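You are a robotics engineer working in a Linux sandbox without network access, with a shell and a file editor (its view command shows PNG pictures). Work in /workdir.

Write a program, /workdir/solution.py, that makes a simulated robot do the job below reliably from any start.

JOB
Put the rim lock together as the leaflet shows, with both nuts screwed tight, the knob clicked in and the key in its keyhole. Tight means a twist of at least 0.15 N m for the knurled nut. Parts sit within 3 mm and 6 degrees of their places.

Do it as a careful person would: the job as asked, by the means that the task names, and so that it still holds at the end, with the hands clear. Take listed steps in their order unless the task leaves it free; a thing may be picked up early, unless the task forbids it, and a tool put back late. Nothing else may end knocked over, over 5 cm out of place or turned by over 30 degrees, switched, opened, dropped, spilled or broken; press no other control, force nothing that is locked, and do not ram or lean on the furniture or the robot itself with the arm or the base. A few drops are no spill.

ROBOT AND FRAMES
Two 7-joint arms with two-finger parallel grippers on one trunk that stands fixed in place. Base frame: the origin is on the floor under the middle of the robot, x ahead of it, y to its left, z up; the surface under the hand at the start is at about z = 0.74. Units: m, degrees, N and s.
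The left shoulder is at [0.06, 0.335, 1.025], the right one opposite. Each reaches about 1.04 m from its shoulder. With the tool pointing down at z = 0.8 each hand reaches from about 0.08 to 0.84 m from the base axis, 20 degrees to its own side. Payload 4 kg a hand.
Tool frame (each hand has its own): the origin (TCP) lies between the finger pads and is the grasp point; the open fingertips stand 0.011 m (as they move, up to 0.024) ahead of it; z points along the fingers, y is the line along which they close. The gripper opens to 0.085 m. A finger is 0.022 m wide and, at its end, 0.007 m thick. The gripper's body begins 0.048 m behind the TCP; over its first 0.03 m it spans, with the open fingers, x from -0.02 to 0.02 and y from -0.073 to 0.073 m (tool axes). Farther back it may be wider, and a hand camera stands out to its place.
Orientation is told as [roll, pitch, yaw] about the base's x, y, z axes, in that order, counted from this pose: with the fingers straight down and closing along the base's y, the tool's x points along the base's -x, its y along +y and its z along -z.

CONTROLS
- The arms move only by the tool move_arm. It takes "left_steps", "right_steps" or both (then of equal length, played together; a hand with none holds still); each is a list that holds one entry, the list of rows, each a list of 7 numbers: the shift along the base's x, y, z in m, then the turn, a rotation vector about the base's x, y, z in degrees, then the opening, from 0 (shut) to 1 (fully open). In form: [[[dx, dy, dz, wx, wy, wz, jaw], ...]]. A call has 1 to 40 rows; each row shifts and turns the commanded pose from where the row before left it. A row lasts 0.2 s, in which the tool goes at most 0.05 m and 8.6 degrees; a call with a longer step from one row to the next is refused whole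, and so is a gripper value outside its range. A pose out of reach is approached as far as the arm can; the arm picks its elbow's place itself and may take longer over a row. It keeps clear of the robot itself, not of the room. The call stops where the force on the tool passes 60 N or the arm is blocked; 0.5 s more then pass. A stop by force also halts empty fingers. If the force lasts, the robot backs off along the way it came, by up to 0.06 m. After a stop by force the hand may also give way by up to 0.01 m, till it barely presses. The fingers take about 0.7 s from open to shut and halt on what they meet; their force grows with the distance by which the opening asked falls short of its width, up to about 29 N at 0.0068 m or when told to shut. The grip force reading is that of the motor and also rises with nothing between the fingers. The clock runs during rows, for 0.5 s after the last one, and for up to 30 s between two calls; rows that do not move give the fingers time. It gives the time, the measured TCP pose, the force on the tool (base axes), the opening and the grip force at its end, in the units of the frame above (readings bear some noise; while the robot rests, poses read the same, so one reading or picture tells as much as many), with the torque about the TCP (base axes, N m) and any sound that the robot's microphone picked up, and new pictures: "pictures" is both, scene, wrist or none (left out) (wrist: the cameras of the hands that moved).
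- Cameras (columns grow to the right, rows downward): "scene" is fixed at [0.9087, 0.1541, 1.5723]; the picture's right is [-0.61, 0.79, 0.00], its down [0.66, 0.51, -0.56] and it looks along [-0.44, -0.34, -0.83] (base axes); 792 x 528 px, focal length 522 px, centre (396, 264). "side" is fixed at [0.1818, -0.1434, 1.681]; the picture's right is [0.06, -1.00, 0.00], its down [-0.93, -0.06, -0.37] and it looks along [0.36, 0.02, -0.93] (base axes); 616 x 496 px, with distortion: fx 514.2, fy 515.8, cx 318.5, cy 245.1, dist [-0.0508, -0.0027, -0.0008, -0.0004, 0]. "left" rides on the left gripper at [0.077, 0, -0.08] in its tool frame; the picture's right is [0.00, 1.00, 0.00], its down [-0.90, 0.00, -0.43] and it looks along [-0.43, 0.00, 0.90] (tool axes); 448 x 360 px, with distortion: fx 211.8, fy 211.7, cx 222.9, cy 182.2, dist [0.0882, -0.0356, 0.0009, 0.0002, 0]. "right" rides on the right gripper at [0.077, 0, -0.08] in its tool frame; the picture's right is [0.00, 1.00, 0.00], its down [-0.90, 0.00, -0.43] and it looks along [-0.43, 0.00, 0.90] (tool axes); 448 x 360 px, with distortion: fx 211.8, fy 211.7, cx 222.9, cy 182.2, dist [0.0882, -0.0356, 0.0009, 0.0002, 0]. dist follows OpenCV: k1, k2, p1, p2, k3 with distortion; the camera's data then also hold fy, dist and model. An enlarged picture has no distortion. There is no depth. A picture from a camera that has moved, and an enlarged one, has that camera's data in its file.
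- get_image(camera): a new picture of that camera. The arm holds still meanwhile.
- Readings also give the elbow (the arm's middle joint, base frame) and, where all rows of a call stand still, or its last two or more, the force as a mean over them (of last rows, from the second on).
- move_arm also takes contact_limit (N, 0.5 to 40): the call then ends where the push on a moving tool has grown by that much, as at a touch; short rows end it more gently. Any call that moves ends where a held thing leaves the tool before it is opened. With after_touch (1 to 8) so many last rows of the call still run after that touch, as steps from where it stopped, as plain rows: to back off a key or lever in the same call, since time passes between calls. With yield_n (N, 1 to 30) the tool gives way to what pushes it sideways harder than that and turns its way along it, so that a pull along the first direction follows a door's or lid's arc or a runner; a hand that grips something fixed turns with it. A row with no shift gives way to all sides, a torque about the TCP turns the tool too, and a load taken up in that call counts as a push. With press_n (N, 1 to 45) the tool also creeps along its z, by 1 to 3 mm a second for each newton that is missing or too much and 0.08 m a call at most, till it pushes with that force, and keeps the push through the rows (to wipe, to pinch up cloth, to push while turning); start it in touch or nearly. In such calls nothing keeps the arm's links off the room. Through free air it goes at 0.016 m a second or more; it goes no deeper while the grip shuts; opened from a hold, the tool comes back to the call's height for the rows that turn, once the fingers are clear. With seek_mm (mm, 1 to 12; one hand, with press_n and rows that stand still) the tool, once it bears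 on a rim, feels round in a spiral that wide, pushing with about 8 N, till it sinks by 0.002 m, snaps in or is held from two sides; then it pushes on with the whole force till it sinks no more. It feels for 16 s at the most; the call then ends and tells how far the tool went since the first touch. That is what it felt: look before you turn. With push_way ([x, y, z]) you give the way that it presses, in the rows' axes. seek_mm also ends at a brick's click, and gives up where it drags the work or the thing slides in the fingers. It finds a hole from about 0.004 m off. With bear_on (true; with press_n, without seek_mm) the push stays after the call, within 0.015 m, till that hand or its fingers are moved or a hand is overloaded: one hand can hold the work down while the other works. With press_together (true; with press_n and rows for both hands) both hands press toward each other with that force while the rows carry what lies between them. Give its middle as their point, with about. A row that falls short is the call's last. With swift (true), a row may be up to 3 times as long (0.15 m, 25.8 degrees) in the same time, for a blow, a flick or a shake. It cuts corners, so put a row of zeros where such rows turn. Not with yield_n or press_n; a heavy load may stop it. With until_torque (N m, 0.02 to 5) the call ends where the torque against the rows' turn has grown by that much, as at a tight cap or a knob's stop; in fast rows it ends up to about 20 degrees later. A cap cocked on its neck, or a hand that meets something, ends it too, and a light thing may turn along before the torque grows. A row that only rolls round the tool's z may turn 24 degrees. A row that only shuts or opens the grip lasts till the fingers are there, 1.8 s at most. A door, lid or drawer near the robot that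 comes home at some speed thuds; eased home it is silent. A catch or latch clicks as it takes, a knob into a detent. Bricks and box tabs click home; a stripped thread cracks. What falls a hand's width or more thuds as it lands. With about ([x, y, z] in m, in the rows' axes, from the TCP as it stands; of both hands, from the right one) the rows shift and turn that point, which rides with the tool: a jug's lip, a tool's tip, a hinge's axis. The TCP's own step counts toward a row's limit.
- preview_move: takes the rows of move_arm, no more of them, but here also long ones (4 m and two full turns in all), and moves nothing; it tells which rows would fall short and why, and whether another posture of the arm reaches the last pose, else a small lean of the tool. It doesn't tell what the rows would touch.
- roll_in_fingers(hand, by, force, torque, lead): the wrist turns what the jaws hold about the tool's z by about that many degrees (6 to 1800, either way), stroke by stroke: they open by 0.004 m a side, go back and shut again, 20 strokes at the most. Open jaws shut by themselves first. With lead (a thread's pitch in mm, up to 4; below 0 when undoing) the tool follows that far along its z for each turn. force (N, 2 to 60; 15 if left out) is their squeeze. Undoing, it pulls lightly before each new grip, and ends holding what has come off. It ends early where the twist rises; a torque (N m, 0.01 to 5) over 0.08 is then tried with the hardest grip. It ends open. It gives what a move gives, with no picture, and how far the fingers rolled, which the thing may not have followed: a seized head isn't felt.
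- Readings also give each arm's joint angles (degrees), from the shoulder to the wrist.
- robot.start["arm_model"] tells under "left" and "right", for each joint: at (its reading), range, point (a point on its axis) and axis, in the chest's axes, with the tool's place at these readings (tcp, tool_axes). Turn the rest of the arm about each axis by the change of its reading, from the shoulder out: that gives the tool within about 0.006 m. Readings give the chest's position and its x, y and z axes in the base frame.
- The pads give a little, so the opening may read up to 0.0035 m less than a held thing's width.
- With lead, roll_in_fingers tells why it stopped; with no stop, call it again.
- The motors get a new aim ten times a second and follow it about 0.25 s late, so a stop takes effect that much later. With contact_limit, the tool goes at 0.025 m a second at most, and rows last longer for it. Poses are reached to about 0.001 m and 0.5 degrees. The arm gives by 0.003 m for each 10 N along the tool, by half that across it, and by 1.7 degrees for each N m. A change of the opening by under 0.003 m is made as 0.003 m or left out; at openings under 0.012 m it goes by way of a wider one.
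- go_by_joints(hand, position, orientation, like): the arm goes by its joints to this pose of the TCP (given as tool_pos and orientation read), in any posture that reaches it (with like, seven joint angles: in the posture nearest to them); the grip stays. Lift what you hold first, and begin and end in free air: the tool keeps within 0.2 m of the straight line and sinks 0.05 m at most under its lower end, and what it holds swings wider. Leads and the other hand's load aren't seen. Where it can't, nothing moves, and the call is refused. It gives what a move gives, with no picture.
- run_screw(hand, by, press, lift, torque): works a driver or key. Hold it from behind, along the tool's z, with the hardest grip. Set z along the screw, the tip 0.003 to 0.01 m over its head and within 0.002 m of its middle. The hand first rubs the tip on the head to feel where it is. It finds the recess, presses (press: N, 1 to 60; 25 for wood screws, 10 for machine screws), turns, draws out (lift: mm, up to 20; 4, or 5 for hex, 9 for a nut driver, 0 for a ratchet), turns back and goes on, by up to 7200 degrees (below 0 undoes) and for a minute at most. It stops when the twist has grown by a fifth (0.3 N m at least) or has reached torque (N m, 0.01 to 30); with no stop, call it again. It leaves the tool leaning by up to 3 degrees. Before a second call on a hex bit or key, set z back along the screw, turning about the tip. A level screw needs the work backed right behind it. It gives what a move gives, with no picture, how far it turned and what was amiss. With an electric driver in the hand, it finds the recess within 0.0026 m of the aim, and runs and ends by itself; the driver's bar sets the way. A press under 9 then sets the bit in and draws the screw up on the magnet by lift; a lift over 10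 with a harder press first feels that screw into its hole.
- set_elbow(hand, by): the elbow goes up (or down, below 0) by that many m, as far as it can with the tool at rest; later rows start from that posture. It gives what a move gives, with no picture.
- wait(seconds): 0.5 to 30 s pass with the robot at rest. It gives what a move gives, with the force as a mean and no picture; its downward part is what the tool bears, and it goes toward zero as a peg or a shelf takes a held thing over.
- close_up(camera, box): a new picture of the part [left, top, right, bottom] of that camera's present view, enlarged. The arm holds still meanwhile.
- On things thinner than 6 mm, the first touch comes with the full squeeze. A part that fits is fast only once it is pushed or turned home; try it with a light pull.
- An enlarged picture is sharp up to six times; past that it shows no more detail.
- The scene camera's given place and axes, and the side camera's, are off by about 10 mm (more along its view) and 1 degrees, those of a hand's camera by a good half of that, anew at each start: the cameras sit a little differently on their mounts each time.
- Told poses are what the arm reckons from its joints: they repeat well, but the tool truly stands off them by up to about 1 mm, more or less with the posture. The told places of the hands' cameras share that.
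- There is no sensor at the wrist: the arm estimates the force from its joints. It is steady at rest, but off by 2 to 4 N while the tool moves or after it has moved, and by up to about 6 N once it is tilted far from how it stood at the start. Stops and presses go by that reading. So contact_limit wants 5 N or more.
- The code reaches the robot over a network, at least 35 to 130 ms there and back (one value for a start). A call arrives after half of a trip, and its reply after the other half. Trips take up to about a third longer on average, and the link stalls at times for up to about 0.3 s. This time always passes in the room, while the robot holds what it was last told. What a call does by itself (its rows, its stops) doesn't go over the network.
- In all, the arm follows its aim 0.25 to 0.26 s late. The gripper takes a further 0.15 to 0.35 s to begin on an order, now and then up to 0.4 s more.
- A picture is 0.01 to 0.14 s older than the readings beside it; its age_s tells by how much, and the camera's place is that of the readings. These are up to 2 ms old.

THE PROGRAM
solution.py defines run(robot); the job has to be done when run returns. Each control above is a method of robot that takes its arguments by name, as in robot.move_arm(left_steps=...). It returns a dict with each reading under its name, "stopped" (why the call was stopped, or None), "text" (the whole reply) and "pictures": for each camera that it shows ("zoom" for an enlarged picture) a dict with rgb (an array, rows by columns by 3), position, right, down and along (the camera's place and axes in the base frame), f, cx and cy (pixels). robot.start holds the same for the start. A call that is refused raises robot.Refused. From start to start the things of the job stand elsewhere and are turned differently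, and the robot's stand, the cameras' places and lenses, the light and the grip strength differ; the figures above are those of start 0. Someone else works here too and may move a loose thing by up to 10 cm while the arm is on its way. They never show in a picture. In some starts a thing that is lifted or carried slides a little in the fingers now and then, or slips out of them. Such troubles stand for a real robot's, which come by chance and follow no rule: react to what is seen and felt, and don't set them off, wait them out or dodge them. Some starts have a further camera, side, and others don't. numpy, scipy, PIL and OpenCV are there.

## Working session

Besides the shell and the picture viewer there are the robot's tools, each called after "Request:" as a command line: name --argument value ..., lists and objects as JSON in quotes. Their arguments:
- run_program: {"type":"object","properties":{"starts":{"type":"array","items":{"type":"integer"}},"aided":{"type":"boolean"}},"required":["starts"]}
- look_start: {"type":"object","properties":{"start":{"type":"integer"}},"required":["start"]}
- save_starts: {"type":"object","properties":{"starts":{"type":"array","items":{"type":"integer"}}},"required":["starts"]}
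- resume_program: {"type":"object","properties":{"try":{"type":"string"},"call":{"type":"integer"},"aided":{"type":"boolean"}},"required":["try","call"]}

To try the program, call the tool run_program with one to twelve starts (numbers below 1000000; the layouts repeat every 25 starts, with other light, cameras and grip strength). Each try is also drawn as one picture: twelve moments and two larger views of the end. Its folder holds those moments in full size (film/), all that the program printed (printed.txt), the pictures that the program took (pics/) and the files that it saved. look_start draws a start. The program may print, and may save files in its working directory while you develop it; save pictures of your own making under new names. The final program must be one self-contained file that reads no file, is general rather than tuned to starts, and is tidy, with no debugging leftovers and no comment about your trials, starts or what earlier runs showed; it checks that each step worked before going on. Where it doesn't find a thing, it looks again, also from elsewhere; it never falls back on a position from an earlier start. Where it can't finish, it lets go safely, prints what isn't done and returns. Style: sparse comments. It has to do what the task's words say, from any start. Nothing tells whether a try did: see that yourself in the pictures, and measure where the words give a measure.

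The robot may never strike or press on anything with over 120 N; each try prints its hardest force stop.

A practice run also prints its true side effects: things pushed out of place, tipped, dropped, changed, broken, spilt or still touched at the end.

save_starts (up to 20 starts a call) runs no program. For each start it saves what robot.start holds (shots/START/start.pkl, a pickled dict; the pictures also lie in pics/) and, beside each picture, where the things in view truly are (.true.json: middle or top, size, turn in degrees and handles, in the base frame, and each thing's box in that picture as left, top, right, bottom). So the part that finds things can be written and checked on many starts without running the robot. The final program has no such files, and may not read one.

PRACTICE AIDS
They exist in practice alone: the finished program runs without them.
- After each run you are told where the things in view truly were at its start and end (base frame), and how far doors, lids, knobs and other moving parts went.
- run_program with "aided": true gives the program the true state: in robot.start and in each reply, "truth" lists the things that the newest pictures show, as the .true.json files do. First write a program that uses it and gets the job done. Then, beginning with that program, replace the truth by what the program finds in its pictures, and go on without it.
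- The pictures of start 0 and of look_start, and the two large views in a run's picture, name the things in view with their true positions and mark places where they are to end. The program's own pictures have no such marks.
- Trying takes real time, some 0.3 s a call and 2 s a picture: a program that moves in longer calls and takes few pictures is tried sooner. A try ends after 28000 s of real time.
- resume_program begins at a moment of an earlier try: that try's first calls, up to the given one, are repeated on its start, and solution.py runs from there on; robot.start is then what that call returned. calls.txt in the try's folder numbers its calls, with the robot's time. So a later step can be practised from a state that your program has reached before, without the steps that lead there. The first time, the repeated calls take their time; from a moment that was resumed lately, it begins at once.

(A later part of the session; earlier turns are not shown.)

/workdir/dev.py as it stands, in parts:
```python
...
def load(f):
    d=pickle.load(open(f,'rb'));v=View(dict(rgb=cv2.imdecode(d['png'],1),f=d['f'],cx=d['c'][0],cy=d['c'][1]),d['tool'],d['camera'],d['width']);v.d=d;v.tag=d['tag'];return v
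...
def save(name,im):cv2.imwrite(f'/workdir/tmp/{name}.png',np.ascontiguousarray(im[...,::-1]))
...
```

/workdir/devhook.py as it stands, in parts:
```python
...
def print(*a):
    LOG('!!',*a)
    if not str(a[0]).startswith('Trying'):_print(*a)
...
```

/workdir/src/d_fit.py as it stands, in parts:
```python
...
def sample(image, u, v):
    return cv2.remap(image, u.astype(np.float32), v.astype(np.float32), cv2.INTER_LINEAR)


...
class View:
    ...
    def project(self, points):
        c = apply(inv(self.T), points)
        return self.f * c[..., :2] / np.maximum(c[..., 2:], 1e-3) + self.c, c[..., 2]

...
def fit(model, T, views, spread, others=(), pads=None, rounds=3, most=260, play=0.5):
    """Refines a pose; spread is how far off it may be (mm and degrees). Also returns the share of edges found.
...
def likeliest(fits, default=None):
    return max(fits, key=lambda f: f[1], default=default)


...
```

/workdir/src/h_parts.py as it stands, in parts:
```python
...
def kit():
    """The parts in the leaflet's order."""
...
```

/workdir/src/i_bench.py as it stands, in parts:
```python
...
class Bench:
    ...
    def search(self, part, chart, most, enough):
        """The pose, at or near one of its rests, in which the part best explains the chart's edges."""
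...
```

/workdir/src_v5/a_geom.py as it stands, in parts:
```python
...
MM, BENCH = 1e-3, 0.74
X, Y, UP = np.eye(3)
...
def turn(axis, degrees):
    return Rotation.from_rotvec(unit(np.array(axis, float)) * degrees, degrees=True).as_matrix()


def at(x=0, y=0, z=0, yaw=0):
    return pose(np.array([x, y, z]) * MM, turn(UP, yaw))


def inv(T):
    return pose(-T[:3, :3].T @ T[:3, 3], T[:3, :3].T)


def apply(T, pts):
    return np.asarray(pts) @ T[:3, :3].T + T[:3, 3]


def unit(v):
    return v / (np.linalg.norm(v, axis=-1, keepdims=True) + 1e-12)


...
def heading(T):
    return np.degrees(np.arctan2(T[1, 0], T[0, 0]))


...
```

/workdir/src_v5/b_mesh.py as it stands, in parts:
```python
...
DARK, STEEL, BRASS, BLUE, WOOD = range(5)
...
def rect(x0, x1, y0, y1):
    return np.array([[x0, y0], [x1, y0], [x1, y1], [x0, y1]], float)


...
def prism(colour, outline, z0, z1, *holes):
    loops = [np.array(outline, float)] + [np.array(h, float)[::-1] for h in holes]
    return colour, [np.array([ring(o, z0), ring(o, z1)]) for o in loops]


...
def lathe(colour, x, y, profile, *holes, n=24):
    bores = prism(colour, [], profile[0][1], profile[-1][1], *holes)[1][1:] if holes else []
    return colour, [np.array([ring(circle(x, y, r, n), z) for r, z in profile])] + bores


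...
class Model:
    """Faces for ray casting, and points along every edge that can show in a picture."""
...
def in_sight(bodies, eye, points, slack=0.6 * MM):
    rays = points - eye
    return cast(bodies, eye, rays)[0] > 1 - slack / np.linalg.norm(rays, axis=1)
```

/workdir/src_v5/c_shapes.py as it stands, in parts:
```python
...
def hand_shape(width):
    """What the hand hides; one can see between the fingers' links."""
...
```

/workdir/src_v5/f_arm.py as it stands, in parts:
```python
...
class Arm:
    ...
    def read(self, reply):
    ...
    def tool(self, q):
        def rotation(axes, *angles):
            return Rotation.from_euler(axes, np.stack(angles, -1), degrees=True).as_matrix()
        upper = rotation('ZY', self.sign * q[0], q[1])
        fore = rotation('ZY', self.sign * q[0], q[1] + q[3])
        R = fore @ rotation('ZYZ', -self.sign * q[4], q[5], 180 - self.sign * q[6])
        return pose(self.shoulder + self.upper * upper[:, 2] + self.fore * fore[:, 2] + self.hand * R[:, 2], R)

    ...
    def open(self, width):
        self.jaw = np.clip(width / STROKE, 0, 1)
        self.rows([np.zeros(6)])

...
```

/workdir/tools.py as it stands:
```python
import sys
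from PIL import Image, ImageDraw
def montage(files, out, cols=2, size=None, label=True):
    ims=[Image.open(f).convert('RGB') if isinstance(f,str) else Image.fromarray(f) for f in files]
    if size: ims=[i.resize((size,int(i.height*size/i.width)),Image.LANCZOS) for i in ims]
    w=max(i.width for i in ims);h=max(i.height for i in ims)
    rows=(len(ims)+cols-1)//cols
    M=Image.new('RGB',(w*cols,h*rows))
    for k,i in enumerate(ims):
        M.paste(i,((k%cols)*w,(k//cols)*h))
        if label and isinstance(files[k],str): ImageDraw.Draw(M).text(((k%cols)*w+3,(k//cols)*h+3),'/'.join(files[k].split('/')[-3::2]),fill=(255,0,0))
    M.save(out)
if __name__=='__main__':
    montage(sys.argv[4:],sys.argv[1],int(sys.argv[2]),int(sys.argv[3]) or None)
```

```bash
cd /workdir && cat show.py && cat dev.py | head -80 && cat tmp/st.py && cat src/b_mesh.py
```

```text
from dev import *
# show.py run n n n ... : overlays
K=kit();CS=case_shape()
def overlay(f,W=640,H=500):
    v=load(f);d=v.d;B=[]
    C=d.get('local');C=d.get('case') if C is None else C
    if C is not None:B.append((CS,C))
    for p,T in zip(K,d.get('poses',[])):
        if T is not None:B.append((p.shape,T))
    if 'held' in d:B.append((K[d['held'][0]].shape,v.tool@d['held'][1]))
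    k=min(W/v.size[0],H/v.size[1])
    im=draw(v,B,v.hiding,k) if '-n' not in sys.argv else cv2.resize(v.rgb,None,fx=k,fy=k,interpolation=cv2.INTER_CUBIC)
    o=np.zeros((H,W,3),'u1');o[:im.shape[0],:im.shape[1]]=im[:H,:W];cv2.putText(o,f[-8:-4]+' '+v.tag,(4,16),0,.55,(0,255,0),2);return o
if __name__=='__main__':
    a=[x for x in sys.argv[1:] if x!='-n']
    r=glob.glob(f'runs/{a[0]}')[0];n=len(a)-1;c=1 if n==1 else 2 if n<=4 else 3;W=1400//c if n>1 else 1100
    I=[overlay(f'{r}/v{int(i):03d}.pkl',W,int(W*.78)) for i in a[1:]]
    I+=[0*I[0]]*(-len(I)%c)
    save('a',np.vstack([np.hstack(I[i:i+c]) for i in range(0,len(I),c)]))
import numpy as np, cv2, pickle, sys, glob, json
np.set_printoptions(precision=3,suppress=True,linewidth=160)
exec(open('/workdir/src/a_geom.py').read())
from tools import montage
def camT(p):
    return pose(p['position'],Rotation.from_matrix(np.array([p['right'],p['down'],p['along']]).T).as_matrix())
def ortho_grid(p,delta,frame,box,z,s=6,grid=5,gamma=1.0,axes=(0,1,2)):
    u0,u1,v0,v1=box
    U,V=np.meshgrid(np.arange(u0,u1,1/s),np.arange(v1,v0,-1/s))
    P=np.zeros(U.shape+(3,));P[...,axes[0]]=U;P[...,axes[1]]=V;P[...,axes[2]]=z
    c=apply(inv(camT(p)@delta)@frame,P*MM)
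    x=(p['f']*c[...,0]/c[...,2]+p['cx']).astype('f4');y=(p['f']*c[...,1]/c[...,2]+p['cy']).astype('f4')
    im=cv2.remap(p['rgb'],x,y,cv2.INTER_CUBIC)
    im=(255*(im/255.)**gamma).astype('u1');ov=im.copy()
    for u in range(int(np.ceil(u0/grid))*grid,int(u1),grid):
        cv2.line(ov,(int((u-u0)*s),0),(int((u-u0)*s),im.shape[0]),(255,0,0) if u%(2*grid)==0 else (0,160,255))
    for v in range(int(np.ceil(v0/grid))*grid,int(v1),grid):
        cv2.line(ov,(0,int((v1-v)*s)),(im.shape[1],int((v1-v)*s)),(255,0,0) if v%(2*grid)==0 else (0,160,255))
    im=cv2.addWeighted(im,0.7,ov,0.3,0)
    for u in range(int(np.ceil(u0/grid/2))*grid*2,int(u1),grid*2):cv2.putText(im,str(u),(int((u-u0)*s)-8,12),0,0.4,(255,0,0))
    for v in range(int(np.ceil(v0/grid/2))*grid*2,int(v1),grid*2):cv2.putText(im,str(v),(0,int((v1-v)*s)+4),0,0.4,(255,0,0))
    return im
import re
for f in sorted(glob.glob('/workdir/src/[b-y]_*.py')):exec(compile(open(f).read(),f,'exec'))
def draw(view,bodies,others=(),k=1,col=(255,0,0)):
    im=cv2.resize(view.rgb,None,fx=k,fy=k,interpolation=cv2.INTER_CUBIC).copy()
    for m,T in bodies:
        i=m.outline(apply(inv(T),view.eye));p=apply(T,m.points[i])
        p=p[view.inside(view.project(p)[0])]
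        if not len(p):continue
        p=p[in_sight([*bodies,*others],view.eye,p)]
        for u,v in np.rint((view.project(p)[0]+0.5)*k-0.5).astype(int):im[v,u]=col
    return im
class Param:
    def __init__(s,src):
        s.src=src;s.x=np.array([float(v) for v in re.findall(r'~(-?[\d.]+)',src)]);s.x0=s.x.copy()
    def text(s,x=None,fmt='%r'):
        it=iter(s.x if x is None else x)
        return re.sub(r'~(-?[\d.]+)',lambda m:fmt%float(next(it)),s.src)
    def model(s,x=None):
        g=dict(globals());exec(s.text(x,'(%r)'),g);return Model(g['S'])
def bundle(items,mount,iters=6,shape=True,jit=0.3,reach=2,free_mount=True,verbose=True,widths=None):
    """items: dict(P,T,views,prior,others,held). Joint shape, pose, mount and per-view jitter."""
    views=list({id(v):v for it in items for v in it['views']}.values());vi={id(v):i for i,v in enumerate(views)}
    for v in views:
        if not hasattr(v,'jit'):v.jit=np.zeros(3)
    for it in items:it.setdefault('tot',np.zeros(6))
    for k in range(iters):
        for v in views:v.T=pose(v.jit)@v.told@mount
        prior=[np.r_[[6e-3]*3,[0.012]*3]*(1 if free_mount else 1e-5),np.full(3*len(views),jit*MM)];bias=[untwist(mount)*free_mount,np.concatenate([v.jit for v in views])]
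        n=6+3*len(views)
        for it in items:
            it['o']=n;n+=6+len(it['P'].x)
            prior+=[np.array(it['prior'])*np.repeat([MM,np.pi/180],3),np.full(len(it['P'].x),1.5 if shape else 1e-5)];bias+=[it['tot'],(it['P'].x-it['P'].x0)*shape]
        TR=[];JS=[];own=[]
        for it in items:
            P=it['P'];m=it['m']=P.model();dE=[]
            if shape:
              for j in range(len(P.x)):
                x=P.x.copy();x[j]+=0.01;dE.append((P.model(x).edges[:,:2]-m.edges[:,:2])/0.01)
            for v in it['views']:
                F=v.tool if it.get('held') else np.eye(4);T=F@it['T']
                t=v.trace(m,T,it.get('others',()),reach*MM,900)
                if not t:continue
                J=np.zeros((len(t.index),n));J[:,:6]=-t.jacobian(v.T[:3,:3],v.eye);i=6+3*vi[id(v)];J[:,i:i+3]=-t.push*(not it.get('held'))
                o=it['o'];J[:,o:o+6]=t.jacobian(F[:3,:3],apply(T,m.centre))
                e,f=m.edge[t.index],m.frac[t.index][:,None]
                for j,d in enumerate(dE):J[:,o+6+j]=((d[e,0]*(1-f)+d[e,1]*f)*(t.push@T[:3,:3])).sum(1)
                TR.append(t);JS.append(J);own.append(it)
        w=widths[k] if widths else max(1.2,5*0.65**k)
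        x=solve(TR,JS,np.zeros(n),np.concatenate(prior),np.concatenate(bias),(w,w,w))
        mount=mount@twist(x[:6])
        for i,v in enumerate(views):v.jit=v.jit+x[6+3*i:9+3*i]
        sd=0*x
        for it in items:
            o=it['o'];c=pose(apply(it['T'],it['m'].centre));it['T']=c@twist(x[o:o+6])@inv(c)@it['T'];it['tot']+=x[o:o+6]
            it['P'].x=it['P'].x+x[o+6:o+6+len(it['P'].x)];it['sd']=sd[o+6:o+6+len(it['P'].x)]
            it['score']=np.mean([t.match(J@x,1.3*t.tolerance)[1].mean() for t,J,w_ in zip(TR,JS,own) if w_ is it])
    for v in views:v.T=pose(v.jit)@v.told@mount
    for it in items:it['m']=it['P'].model()
from dev import *
def state(f):
    d=pickle.load(open(f,'rb'))
    class R:start=d['start']
    job=Job(R);job.case=d['case']
    job.fixtures=list(zip([job.case_shape,lever_board_shape(),key_board_shape()],d['fix']))
    job.blinds=[(leaflet_room(),T) for T in d['blinds'][:-1]]+[(surroundings(),job.case)]
    for p,(T,pl) in zip(job.parts,d['parts']):p.T,p.placed=T,pl
    job.key.holder=d['fix'][2]@at(25.7, 26, 7.6) @ pose(R=turn(Y, 4))
    for a,x in zip(job.arms,d['arms']):a.camera,a.T,a.aim,a.jaw,a.width=x
    job.map();return job
# Shapes, in mm. A solid is a stack of rings; a model is a list of solids.

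DARK, STEEL, BRASS, BLUE, WOOD = range(5)


def circle(x, y, r, n=24):
    a = np.arange(n) * 2 * np.pi / n
    return np.c_[x + r * np.cos(a), y + r * np.sin(a)]


def rect(x0, x1, y0, y1):
    return np.array([[x0, y0], [x1, y0], [x1, y1], [x0, y1]], float)


def ring(outline, z):
    return np.c_[outline, np.full(len(outline), z)]


def prism(colour, outline, z0, z1, *holes):
    loops = [np.array(outline, float)] + [np.array(h, float)[::-1] for h in holes]
    return colour, [np.array([ring(o, z0), ring(o, z1)]) for o in loops]


def box(colour, x0, x1, y0, y1, z0, z1, *holes):
    return prism(colour, rect(x0, x1, y0, y1), z0, z1, *holes)


def lathe(colour, x, y, profile, *holes, n=24):
    bores = prism(colour, [], profile[0][1], profile[-1][1], *holes)[1][1:] if holes else []
    return colour, [np.array([ring(circle(x, y, r, n), z) for r, z in profile])] + bores


def wire(colour, path, r, across):
    t = unit(np.gradient(path, axis=0))
    a = unit(np.cross(t, across))
    c = circle(0, 0, r, 12)
    return colour, [path[:, None] + c[:, :1] * a[:, None] + c[:, 1:] * np.cross(t, a)[:, None]]


def moved(solid, T):
    return solid[0], [apply(T, r * MM) / MM for r in solid[1]]


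class Model:
    """Faces for ray casting, and points along every edge that can show in a picture."""

    def __init__(self, solids, spacing=0.8):
        self.solids, self.faces = [], []
        edges = []
        for colour, stacks in solids:
            stacks = [s * MM for s in stacks]
            caps = [unit(np.cross(r, np.roll(r, -1, 0)).sum(0)) for r in (stacks[0][0], stacks[0][-1])]
            caps[0] = -caps[0]
            tris, normals, signs, starts = [], [], [], []
            for s in stacks:
                nxt = np.roll(s, -1, 1)
                n = unit(np.cross(nxt[1:] - s[:-1], s[1:] - nxt[:-1]))
                around = np.concatenate([np.broadcast_to(caps[0], n[:1].shape), n,
                                         np.broadcast_to(caps[1], n[:1].shape)])
                for e in ((s, nxt, around[:-1], around[1:]), (s[:-1], s[1:], np.roll(n, 1, 1), n)):
                    edges.append(np.stack(e, 2).reshape(-1, 4, 3))
                quads = np.stack([s[:-1], nxt[:-1], nxt[1:], s[:-1], nxt[1:], s[1:]], 2).reshape(-1, 3, 3)
                starts += range(len(signs), len(signs) + len(quads), 2)
                tris.append(quads)
                normals += list(n.reshape(-1, 3))
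                signs += [1] * len(quads)
            self.faces += [stacks[0][[0, -1]], tris[0]]
            for end, n in zip((0, -1), caps):
                rim = np.concatenate([np.stack([s[end], np.roll(s[end], -1, 0)], 1) for s in stacks])
                hub = np.broadcast_to(stacks[0][end].mean(0), (len(rim), 1, 3))
                area = np.cross(rim[:, 0] - hub[:, 0], rim[:, 1] - hub[:, 0]) @ n
                starts.append(len(signs))
                tris.append(np.concatenate([hub, rim], 1))
                normals.append(n)
                signs += list(np.sign(area) * (1 if end else -1))
            tris = np.concatenate(tris)
            lo, hi = tris.min((0, 1)), tris.max((0, 1))
            self.solids.append((colour, tris, np.array(signs, np.int8), np.array(starts), np.array(normals), lo, hi))
        self.edges = np.concatenate(edges)
        a, b, n1, n2 = self.edges.transpose(1, 0, 2)
        bend = (n1 * n2).sum(1)
        length = np.linalg.norm(b - a, axis=1)
        count = np.where((bend < 0.9999) & (length > 0.2 * MM), np.ceil(length / (spacing * MM)), 0).astype(int)
        k = np.repeat(np.arange(len(a)), count)
        order = np.random.default_rng(0).permutation(len(k))
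        t = ((np.arange(len(k)) - (np.cumsum(count) - count)[k] + 0.5) / count[k])[order]
        k = k[order]
        self.edge, self.frac = k, t
        self.points = a[k] + t[:, None] * (b - a)[k]
        self.tangent, self.n1, self.n2 = unit(b - a)[k], n1[k], n2[k]
        self.sharp = bend[k] < np.cos(np.radians(38))
        self.lo = np.min([s[5] for s in self.solids], 0)
        self.hi = np.max([s[6] for s in self.solids], 0)
        self.centre = (self.lo + self.hi) / 2
        self.corners = np.array(list(itertools.product(*zip(self.lo, self.hi))))
        self.radius = np.linalg.norm(self.points - self.centre, axis=1).max()

    def cast(self, eye, rays):
        """Per ray: the first hit, in lengths of that ray, and the colour there."""
        depth, colours = np.full(len(rays), np.inf), np.full(len(rays), -1)
        step = 1 / np.where(np.abs(rays) < 1e-12, 1e-12, rays)
        for colour, tris, signs, starts, normals, lo, hi in self.solids:
            t0, t1 = (lo - eye) * step, (hi - eye) * step
            k = np.flatnonzero(np.minimum(t0, t1).max(1) <= np.maximum(t0, t1).min(1))
            if not len(k):
                continue
            v = tris - eye
            d = rays[k].astype(np.float32)
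            sides = [d @ np.cross(v[:, i - 1], v[:, i]).T.astype(np.float32) > 0 for i in range(3)]
            inside = (sides[0] == sides[1]) & (sides[1] == sides[2])
            hit = np.add.reduceat(inside * signs, starts, axis=1) > 0
            offset = (v[starts, 0] * normals).sum(1)
            i, j = np.nonzero(hit & (offset < 0))
            t = offset[j] / np.minimum((rays[k[i]] * normals[j]).sum(1), -1e-12)
            first = np.full(len(rays), np.inf)
            np.minimum.at(first, k[i], t)
            colours[first < depth] = colour
            depth = np.minimum(depth, first)
        return depth, colours

    def outline(self, eye):
        """The edge points that are creases or silhouettes as seen from eye."""
        to_eye = eye - self.points
        f1, f2 = (to_eye * self.n1).sum(1) > 0, (to_eye * self.n2).sum(1) > 0
        return np.flatnonzero((f1 != f2) | (self.sharp & f1))


def cast(bodies, eye, rays):
    depth, colours = np.full(len(rays), np.inf), np.full(len(rays), -1)
    for model, T in bodies:
        d, c = model.cast(apply(inv(T), eye), rays @ T[:3, :3])
        colours = np.where(d < depth, c, colours)
        depth = np.minimum(depth, d)
    return depth, colours


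def in_sight(bodies, eye, points, slack=0.6 * MM):
    rays = points - eye
    return cast(bodies, eye, rays)[0] > 1 - slack / np.linalg.norm(rays, axis=1)
```

```bash
cd /workdir && export OMP_NUM_THREADS=1 OPENBLAS_NUM_THREADS=1 && grep -n -A14 "def load" dev.py; cat > tmp/kn.py <<'E'
from dev import *
K=kit();kn=K[9]
I=[]
for d,ns in (('028_start53',(118,120,121,122,123,124)),('028_start55',(132,134,135,136,137,137))):
    for n in ns:
        v=load(f'runs/{d}/v{n:03d}.pkl');D=v.d
        T=v.tool@D['held'][1] if 'held' in D else D['poses'][9]
        c=v.project(apply(T,np.array([0,0,.015])))[0];s=v.f/np.linalg.norm(v.eye-T[:3,3])*0.025
        M=np.array([[230/2/s,0,115-c[0]*115/s],[0,115/s,115-c[1]*115/s]])*1.5
        I.append(cv2.warpAffine(v.rgb,M,(345,345),flags=cv2.INTER_CUBIC))
save('a',np.vstack([np.hstack(I[i:i+4]) for i in (0,4,8)]))
E
./py tmp/kn.py
```

```text
88:def load(f):
89-    d=pickle.load(open(f,'rb'));v=View(dict(rgb=cv2.imdecode(d['png'],1),f=d['f'],cx=d['c'][0],cy=d['c'][1]),d['tool'],d['camera'],d['width']);v.d=d;v.tag=d['tag'];return v
90:def loadrun(r,kind=None):
91-    F=sorted(glob.glob(f'/workdir/runs/{r}*/v*.pkl'))
92-    return [load(f) for f in F if kind is None or pickle.load(open(f,'rb'))['tag'][0]==kind]
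93-def mosaic(V,C,box,z=0,s=1.6,grid=50):
94-    u0,u1,v0,v1=box
95-    U,W=np.meshgrid(np.arange(u0,u1,1/s),np.arange(v1,v0,-1/s))
96-    P=apply(C,np.dstack([U,W,0*U+z])*MM);best=np.full(U.shape,9.);im=np.zeros(U.shape+(3,),'u1')
97-    for v in V:
98-        uv,_=v.project(P);d=np.where(v.inside(uv),np.linalg.norm((P-v.eye)[...,:2],axis=-1),9)
99-        im[d<best]=sample(v.rgb,uv[...,0],uv[...,1])[d<best];best=np.minimum(best,d)
100-    if grid:
101-      for u in range(int(np.ceil(u0/grid))*grid,u1,grid):cv2.line(im,(int((u-u0)*s),0),(int((u-u0)*s),9999),(255,0,0));cv2.putText(im,str(u),(int((u-u0)*s),12),0,.45,(255,0,0))
102-      for v in range(int(np.ceil(v0/grid))*grid,v1,grid):cv2.line(im,(0,int((v1-v)*s)),(9999,int((v1-v)*s)),(255,0,0));cv2.putText(im,str(v),(0,int((v1-v)*s)),0,.45,(255,0,0))
103-    return im
104-def survey(s):
```

View /workdir/tmp/a.png

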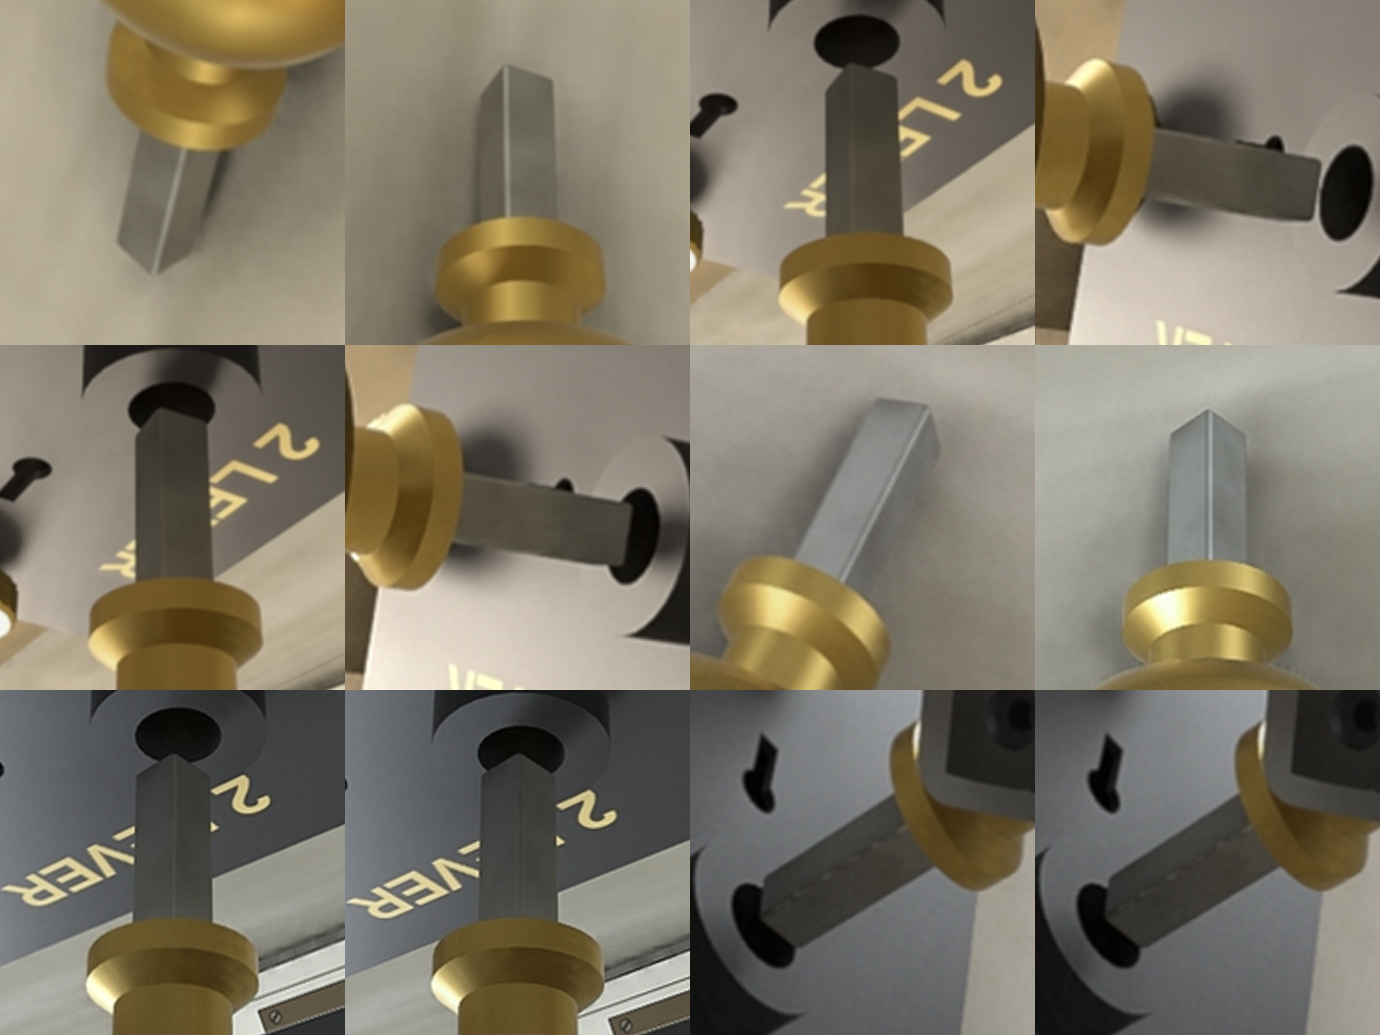

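```bash
cd /workdir && export OMP_NUM_THREADS=1 OPENBLAS_NUM_THREADS=1 && grep -l "held door knob\] ERR tool" runs/*/log.txt | wc -l; cat > tmp/kn2.py <<'E'
from dev import *
import os
out=[]
for lf in sorted(glob.glob('runs/*/log.txt')):
    d=os.path.dirname(lf)
    for l in open(lf):
        m=re.search(r'\[v(\d+) (held|side) door knob\] ERR tool.*tilt (\d+)/(\d+) yaw (-?\d+)/(-?\d+)',l)
        if m and int(m[4])<4 and os.path.exists(f'{d}/v{m[1]}.pkl'):
            out.append((f'{d}/v{m[1]}.pkl',m[2],int(m[5]),int(m[6])))
print(len(out));pickle.dump(out,open('tmp/kn.pkl','wb'))
for o in out:print(o[0][5:],o[1],(o[2]-o[3]+45)%90-45,end=' | ')
E
./py tmp/kn2.py
```

```text
30
77
020_start4/v134.pkl held 0 | 020_start4/v135.pkl held 0 | 021_start0/v084.pkl held -2 | 021_start0/v085.pkl held -2 | 021_start1/v098.pkl held 1 | 021_start1/v099.pkl held 0 | 021_start11/v087.pkl held -2 | 021_start11/v088.pkl held -3 | 021_start3/v076.pkl held -4 | 021_start3/v077.pkl side 1 | 021_start3/v078.pkl held 1 | 021_start4/v072.pkl held 1 | 021_start4/v073.pkl side 2 | 021_start4/v074.pkl held 1 | 021_start5/v100.pkl held -1 | 021_start5/v101.pkl held -1 | 021_start8/v089.pkl held 1 | 021_start8/v090.pkl held 2 | 021_start9/v078.pkl held 0 | 021_start9/v079.pkl side -2 | 021_start9/v080.pkl held -1 | 021_start9/v081.pkl side 1 | 026_start10/v092.pkl held 1 | 026_start10/v093.pkl held 0 | 026_start2/v082.pkl held 2 | 026_start2/v083.pkl side 2 | 026_start2/v084.pkl held 2 | 026_start3/v101.pkl held -1 | 026_start3/v102.pkl held -1 | 026_start5/v093.pkl held 0 | 026_start5/v094.pkl held 0 | 026_start6/v076.pkl held 0 | 026_start6/v077.pkl held -1 | 026_start7/v078.pkl held 1 | 026_start7/v079.pkl side 1 | 026_start7/v080.pkl held 1 | 026_start8/v079.pkl held -1 | 026_start8/v080.pkl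 held -1 | 026_start9/v077.pkl held 2 | 026_start9/v078.pkl side 2 | 026_start9/v079.pkl held 2 | 026_start9/v080.pkl side 2 | 027_start25/v149.pkl held -1 | 027_start25/v150.pkl held 0 | 027_start26/v117.pkl held -1 | 027_start26/v118.pkl held -1 | 027_start33/v118.pkl held 1 | 027_start33/v119.pkl held 0 | 027_start34/v099.pkl held 2 | 027_start34/v100.pkl side 2 | 027_start34/v101.pkl held 2 | 027_start36/v113.pkl held -1 | 027_start36/v114.pkl held -1 | 028_start50/v101.pkl held -1 | 028_start50/v102.pkl side 0 | 028_start50/v103.pkl held 0 | 028_start52/v098.pkl held 3 | 028_start52/v099.pkl side 3 | 028_start52/v100.pkl held 2 | 028_start52/v101.pkl side 3 | 028_start53/v121.pkl held -5 | 028_start53/v122.pkl side -5 | 028_start53/v123.pkl held -5 | 028_start53/v124.pkl side -5 | 028_start54/v082.pkl held 2 | 028_start54/v083.pkl held 1 | 028_start55/v135.pkl held -5 | 028_start55/v136.pkl held -1 | 028_start55/v137.pkl side -5 | 028_start56/v093.pkl held 2 | 028_start56/v094.pkl held 2 | 028_start57/v131.pkl held -4 | 028_start57/v132.pkl side -4 | 028_start57/v133.pkl held -4 | 028_start57/v134.pkl side -3 | 028_start58/v149.pkl held -2 | 028_start58/v150.pkl held -2 | 
```

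```bash
cd /workdir && export OMP_NUM_THREADS=1 OPENBLAS_NUM_THREADS=1 && cat > tmp/kn3.py <<'E'
from dev import *
K=kit();kn=K[9]
S=pickle.load(open('tmp/kn.pkl','rb'))
V=[]
for f,kind,est,tru in S:
    v=load(f);v.kind=kind;v.f_=f
    if kind=='side':v.hiding=v.hiding+[(hand_shape(round(v.d['holder'][1])),v.d['holder'][0])]
    T=v.tool@v.d['held'][1]
    e=(tru-heading(T)+45)%90-45
    eye=apply(inv(T@at(yaw=e)),v.eye);a=np.degrees(np.arctan2(eye[1],eye[0]))%90-45
    V.append((v,T,e,a))
def octa(h,c):
    if not c:return rect(-h,h,-h,h)
    return [p@turn(UP,a)[:2,:2].T for a in (0,90,180,270) for p in np.array([[h,h-c],[h-c,h]])]
profile = [(11, 30), (11, 34), (7.5, 37), (7.5, 44), (16, 47.3), (22, 55), (22, 61.5), (17.3, 68.5), (8, 71.4),(1, 72)]
body=Model([lathe(BRASS, 0, 0, profile, n=32)])
if __name__=='__main__':
  R={}
  for h,c in (3.8,0),(3.9,0.3),(4,0.3),(3.9,0.45),(4,0.45),(4,0.6):
    m=Model([prism(STEEL,octa(h,c),0,30)],0.4)
    r=[]
    for v,T,e,a in V:
        fs=[fit(m,T@at(yaw=y),[v],(0.5,0.5,0.5,0.3,0.3,3),[(body,T)],most=400) for y in (-6,0,6)]
        P,s=likeliest(fs)
        r.append((heading(inv(T)@P)-e,s))
    r=np.array(r);R[h,c]=r[:,0];held=np.array([v.kind=='held' for v,*_ in V])
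    print(h,c,'held rms %.2f max %.1f'%(np.sqrt(np.mean(r[held,0]**2)),np.abs(r[held,0]).max()),'side rms %.2f max %.1f'%(np.sqrt(np.mean(r[~held,0]**2)),np.abs(r[~held,0]).max()),'score',r[:,1].mean().round(3),flush=True)
  for i,(v,T,e,a) in enumerate(V):print(v.f_[5:],v.kind,'a %4.0f'%a,'now %5.1f'%-e,np.array([r[i] for r in R.values()]).round(1))
E
./py tmp/kn3.py
```

```text
3.8 0 held rms 2.24 max 7.2 side rms 3.33 max 8.2 score 0.686
3.9 0.3 held rms 1.96 max 7.2 side rms 3.22 max 7.7 score 0.632
4 0.3 held rms 2.47 max 7.2 side rms 3.30 max 7.6 score 0.626
3.9 0.45 held rms 2.62 max 10.9 side rms 1.85 max 3.2 score 0.596
4 0.45 held rms 2.11 max 7.2 side rms 2.41 max 4.6 score 0.601
4 0.6 held rms 2.66 max 7.2 side rms 1.68 max 2.8 score 0.577
020_start4/v134.pkl held a   -6 now   0.4 [ 1.4  1.3  1.  -0.9  3.8 -2.1]
020_start4/v135.pkl held a   -6 now   0.1 [ 1.2  1.   2.2 -1.  -0.9 -2.8]
021_start0/v084.pkl held a  -31 now  -1.9 [-0.8 -0.   0.5 -1.8  1.  -2.8]
021_start0/v085.pkl held a  -31 now  -1.8 [-0.4 -0.4  1.  -1.2  0.6 -2. ]
021_start1/v098.pkl held a   -2 now   0.7 [3.8 1.5 1.3 3.2 4.1 4.5]
021_start1/v099.pkl held a   -2 now   0.3 [3.1 0.5 0.7 0.9 0.8 0.7]
021_start11/v087.pkl held a   42 now  -2.2 [-0.8 -1.6 -1.9 -0.9 -1.7 -4.5]
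021_start11/v088.pkl held a   41 now  -2.7 [-1.5 -2.1 -2.3 -1.4 -2.  -1.4]
021_start3/v076.pkl held a  -20 now  -4.0 [-0.1  0.3  0.8 -2.4 -0.1 -3.3]
021_start3/v077.pkl side a  -20 now   0.7 [ 0.5  0.6  2.4 -1.2  0.4 -1.3]
021_start3/v078.pkl held a  -19 now   0.8 [ 0.1  0.8  1.3 -1.2  2.3 -2.7]
021_start4/v072.pkl held a  -30 now   1.2 [1.9 1.4 3.1 1.2 1.8 1.2]
021_start4/v073.pkl side a    9 now   1.9 [-2.9 -3.4 -4.8 -2.5 -3.3 -2.1]
021_start4/v074.pkl held a  -31 now   1.1 [ 0.4  0.1  1.6 -0.5  1.4  0.7]
021_start5/v100.pkl held a  -23 now  -1.1 [-1.1 -0.5 -0.3 -2.3  1.1 -3.2]
021_start5/v101.pkl held a  -23 now  -1.1 [-1.2 -0.8 -0.1 -2.7  0.9 -4.1]
021_start8/v089.pkl held a  -28 now   1.5 [ 1.9  0.4  3.3 -0.   0.7  0.3]
021_start8/v090.pkl held a  -28 now   1.6 [2.8 3.  4.2 0.3 1.5 1.1]
021_start9/v078.pkl held a  -14 now  -0.2 [-6.2 -6.2 -6.2 -6.2 -6.2 -6.2]
021_start9/v079.pkl side a   15 now  -1.9 [-2.2  0.1 -4.4 -0.3 -1.7  0.5]
021_start9/v080.pkl held a  -14 now  -1.2 [-7.2 -7.2 -7.2 -7.2 -7.2 -7.2]
021_start9/v081.pkl side a   14 now   1.1 [-0.   0.2 -1.   0.9 -0.4  0.4]
026_start10/v092.pkl held a  -33 now   0.6 [-0.7 -0.   0.5 10.9 -0.1 -1.8]
026_start10/v093.pkl held a  -33 now   0.4 [-0.6  0.4  0.6 -0.9  0.  -1.5]
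026_start2/v082.pkl held a   40 now   2.4 [-3.4 -0.9 -3.6 -1.2 -2.  -1.9]
026_start2/v083.pkl side a  -12 now   2.3 [ 1.5  1.   1.9  0.3  0.9 -1.1]
026_start2/v084.pkl held a   41 now   2.2 [-0.5 -0.9 -1.8 -0.6 -1.6 -2. ]
026_start3/v101.pkl held a  -24 now  -1.4 [ 0.4  0.9  0.8 -1.4  0.9 -2.5]
026_start3/v102.pkl held a  -24 now  -0.9 [-0.2 -0.2  0.9 -1.7  0.5 -2.8]
026_start5/v093.pkl held a   31 now  -0.2 [1.7 1.8 0.9 2.2 1.7 3.6]
026_start5/v094.pkl held a   31 now  -0.3 [ 1.3  0.3 -0.7  1.5 -0.4  2.2]
026_start6/v076.pkl held a   21 now  -0.4 [-2.1 -1.5 -3.4 -0.  -1.1 -0.7]
026_start6/v077.pkl held a   21 now  -0.7 [-1.8 -1.7 -2.2 -1.3 -2.7 -2.5]
026_start7/v078.pkl held a  -33 now   1.3 [-0.9 -0.6  0.7 -1.7  1.5  1.7]
026_start7/v079.pkl side a   17 now   1.0 [-1.3 -1.6 -2.4  0.1 -2.3  2.1]
026_start7/v080.pkl held a  -32 now   1.4 [ 0.5  0.7  2.  -0.9  2.4 -1. ]
026_start8/v079.pkl held a  -28 now  -1.2 [ 2.4  0.1  3.8 -0.2  1.1  1.2]
026_start8/v080.pkl held a  -28 now  -0.7 [ 2.5  1.1  4.1 -0.9  0.9  0.3]
026_start9/v077.pkl held a  -14 now   2.0 [-4. -4. -4. -4. -4. -4.]
026_start9/v078.pkl side a  -43 now   2.2 [4.  3.2 2.7 3.2 2.7 2.7]
026_start9/v079.pkl held a  -15 now   2.0 [-4. -4. -4. -4. -4. -4.]
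026_start9/v080.pkl side a  -43 now   2.1 [4.  3.2 2.7 3.2 2.6 2.8]
027_start25/v149.pkl held a  -30 now  -0.7 [ 0.3 -0.6  1.9 -1.4  0.7 -1.8]
027_start25/v150.pkl held a  -29 now   0.3 [ 0.6 -1.1  2.4 -0.6 -0.3 -0.2]
027_start26/v117.pkl held a  -31 now  -1.2 [-1.6 -1.3 -0.5 -2.1 -0.7 -3. ]
027_start26/v118.pkl held a  -31 now  -1.4 [-2.2 -1.4 -0.7 -1.8  0.5  0.8]
027_start33/v118.pkl held a  -30 now   0.9 [ 0.5 -2.   1.2 -1.7 -1.2 -1.4]
027_start33/v119.pkl held a  -30 now   0.0 [-3.3 -1.8 -0.5 -1.6 -0.5 -0.2]
027_start34/v099.pkl held a  -15 now   2.2 [-3.8 -3.8 -3.8 -3.8 -3.8 -3.8]
027_start34/v100.pkl side a  -43 now   2.1 [ 4.1  3.2  2.6 -1.2  2.5 -0.4]
027_start34/v101.pkl held a  -16 now   2.1 [-3.9 -3.9 -3.9 -3.9 -3.9 -3.9]
027_start36/v113.pkl held a   29 now  -1.1 [-1.2 -0.9 -2.  -0.6 -0.9 -0.2]
027_start36/v114.pkl held a   29 now  -1.1 [-0.5 -0.4 -1.9  1.  -1.5  0.2]
028_start50/v101.pkl held a   29 now  -1.4 [-0.  -0.4 -1.   1.2 -0.2  1.9]
028_start50/v102.pkl side a  -23 now   0.1 [ 0.4  1.3  1.2 -1.3  2.4 -2.4]
028_start50/v103.pkl held a   29 now   0.3 [ 0.7  0.7 -0.1  2.6  2.4  2.5]
028_start52/v098.pkl held a   43 now   2.8 [-0.3 -0.7 -1.1 -0.6 -0.7  0. ]
028_start52/v099.pkl side a  -11 now   3.5 [3.4 4.2 4.4 3.1 3.8 0.6]
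028_start52/v100.pkl held a   43 now   2.4 [-0.  -0.7 -3.9  0.3 -0.6  0.6]
028_start52/v101.pkl side a  -12 now   2.9 [ 3.5  4.4  3.9  3.2  2.8 -0.2]
028_start53/v121.pkl held a  -16 now  -5.5 [ 1.9  1.8  3.2 -1.3 -1.1 -0.7]
028_start53/v122.pkl side a   39 now  -5.5 [-8.2 -7.7 -1.9  0.2 -1.1 -1.6]
028_start53/v123.pkl held a  -16 now  -4.7 [ 1.6 -0.8  3.4 -1.5 -1.1 -0.8]
028_start53/v124.pkl side a   40 now  -4.9 [-2.3 -3.1 -2.8 -2.3 -2.7 -2.5]
028_start54/v082.pkl held a  -32 now   2.3 [ 0.2 -1.4  0.3 -1.4 -0.2 -0.4]
028_start54/v083.pkl held a  -32 now   1.2 [-0.6 -1.3  0.4 -1.4 -1.6 -1.2]
028_start55/v135.pkl held a    1 now  -4.7 [-3.4 -1.9 -4.  -1.2 -1.2 -0.6]
028_start55/v136.pkl held a    1 now  -0.8 [ 1.1  0.4  0.4 -2.9 -1.4 -4.2]
028_start55/v137.pkl side a   10 now  -5.1 [-5.  -4.8 -7.6  0.1 -4.6 -0.6]
028_start56/v093.pkl held a   32 now   1.9 [ 1.4  1.2 -0.2  2.9 -1.1  4. ]
028_start56/v094.pkl held a   32 now   1.9 [1.9 1.8 0.1 2.9 0.2 4.1]
028_start57/v131.pkl held a  -35 now  -4.1 [-2.  -2.2 -0.4 -3.3 -0.2 -3.8]
028_start57/v132.pkl side a    9 now  -3.7 [-0.8  0.7 -0.3  0.7 -0.9 -1.8]
028_start57/v133.pkl held a  -36 now  -3.5 [-2.2 -2.2 -0.8 -2.4 -2.6 -2.3]
028_start57/v134.pkl side a   10 now  -3.1 [ 0.5  0.7  0.4 -0.  -0.4 -1.5]
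028_start58/v149.pkl held a  -28 now  -2.2 [-2.2 -0.5  0.7 -0.1  0.2  0.7]
028_start58/v150.pkl held a  -28 now  -1.6 [ 1.3 -0.5  2.  -1.3  0.2 -0.4]
```

```bash
cd /workdir && export OMP_NUM_THREADS=1 OPENBLAS_NUM_THREADS=1 && cat > tmp/kn4.py <<'E'
exec(open('tmp/kn3.py').read().split("if __name__")[0])
rows=[]
for v,T,e,a in sorted(V,key=lambda x:x[3]):
    P=T@at(yaw=e);eye=apply(inv(P),v.eye);side=unit(np.cross(UP,eye))
    z=np.linspace(2,26,40);s=np.arange(-8,8.01,0.05)
    pts=apply(P,(z[:,None,None]*UP+s[None,:,None]*side)*MM)
    uv,_=v.project(pts);im=sample(v.rgb,uv[...,0],uv[...,1])
    ok=in_sight([(body,P),*v.hiding],v.eye,apply(P,z[:,None]*UP*MM))
    im=im*ok[:,None,None].astype('u1')
    im=np.clip(im*(110/max(np.median(im[ok][:,100:220]),1) if ok.any() else 1),0,255).astype('u1')
    im=np.ascontiguousarray(im);x=int(160-5.3*np.sin(np.radians(a))*20);im[:6,x]=(255,0,0);im[-6:,x]=(255,0,0)
    cv2.putText(im,'%s %.0f'%(v.kind[0],a),(2,14),0,.45,(0,255,0));im[-1]=255
    rows.append(im)
rows+=[0*rows[0]]*(-len(rows)%20)
save('a',np.hstack([np.vstack(rows[i:i+20]) for i in range(0,len(rows),20)]))
E
./py tmp/kn4.py
```

```text
(no output)
```

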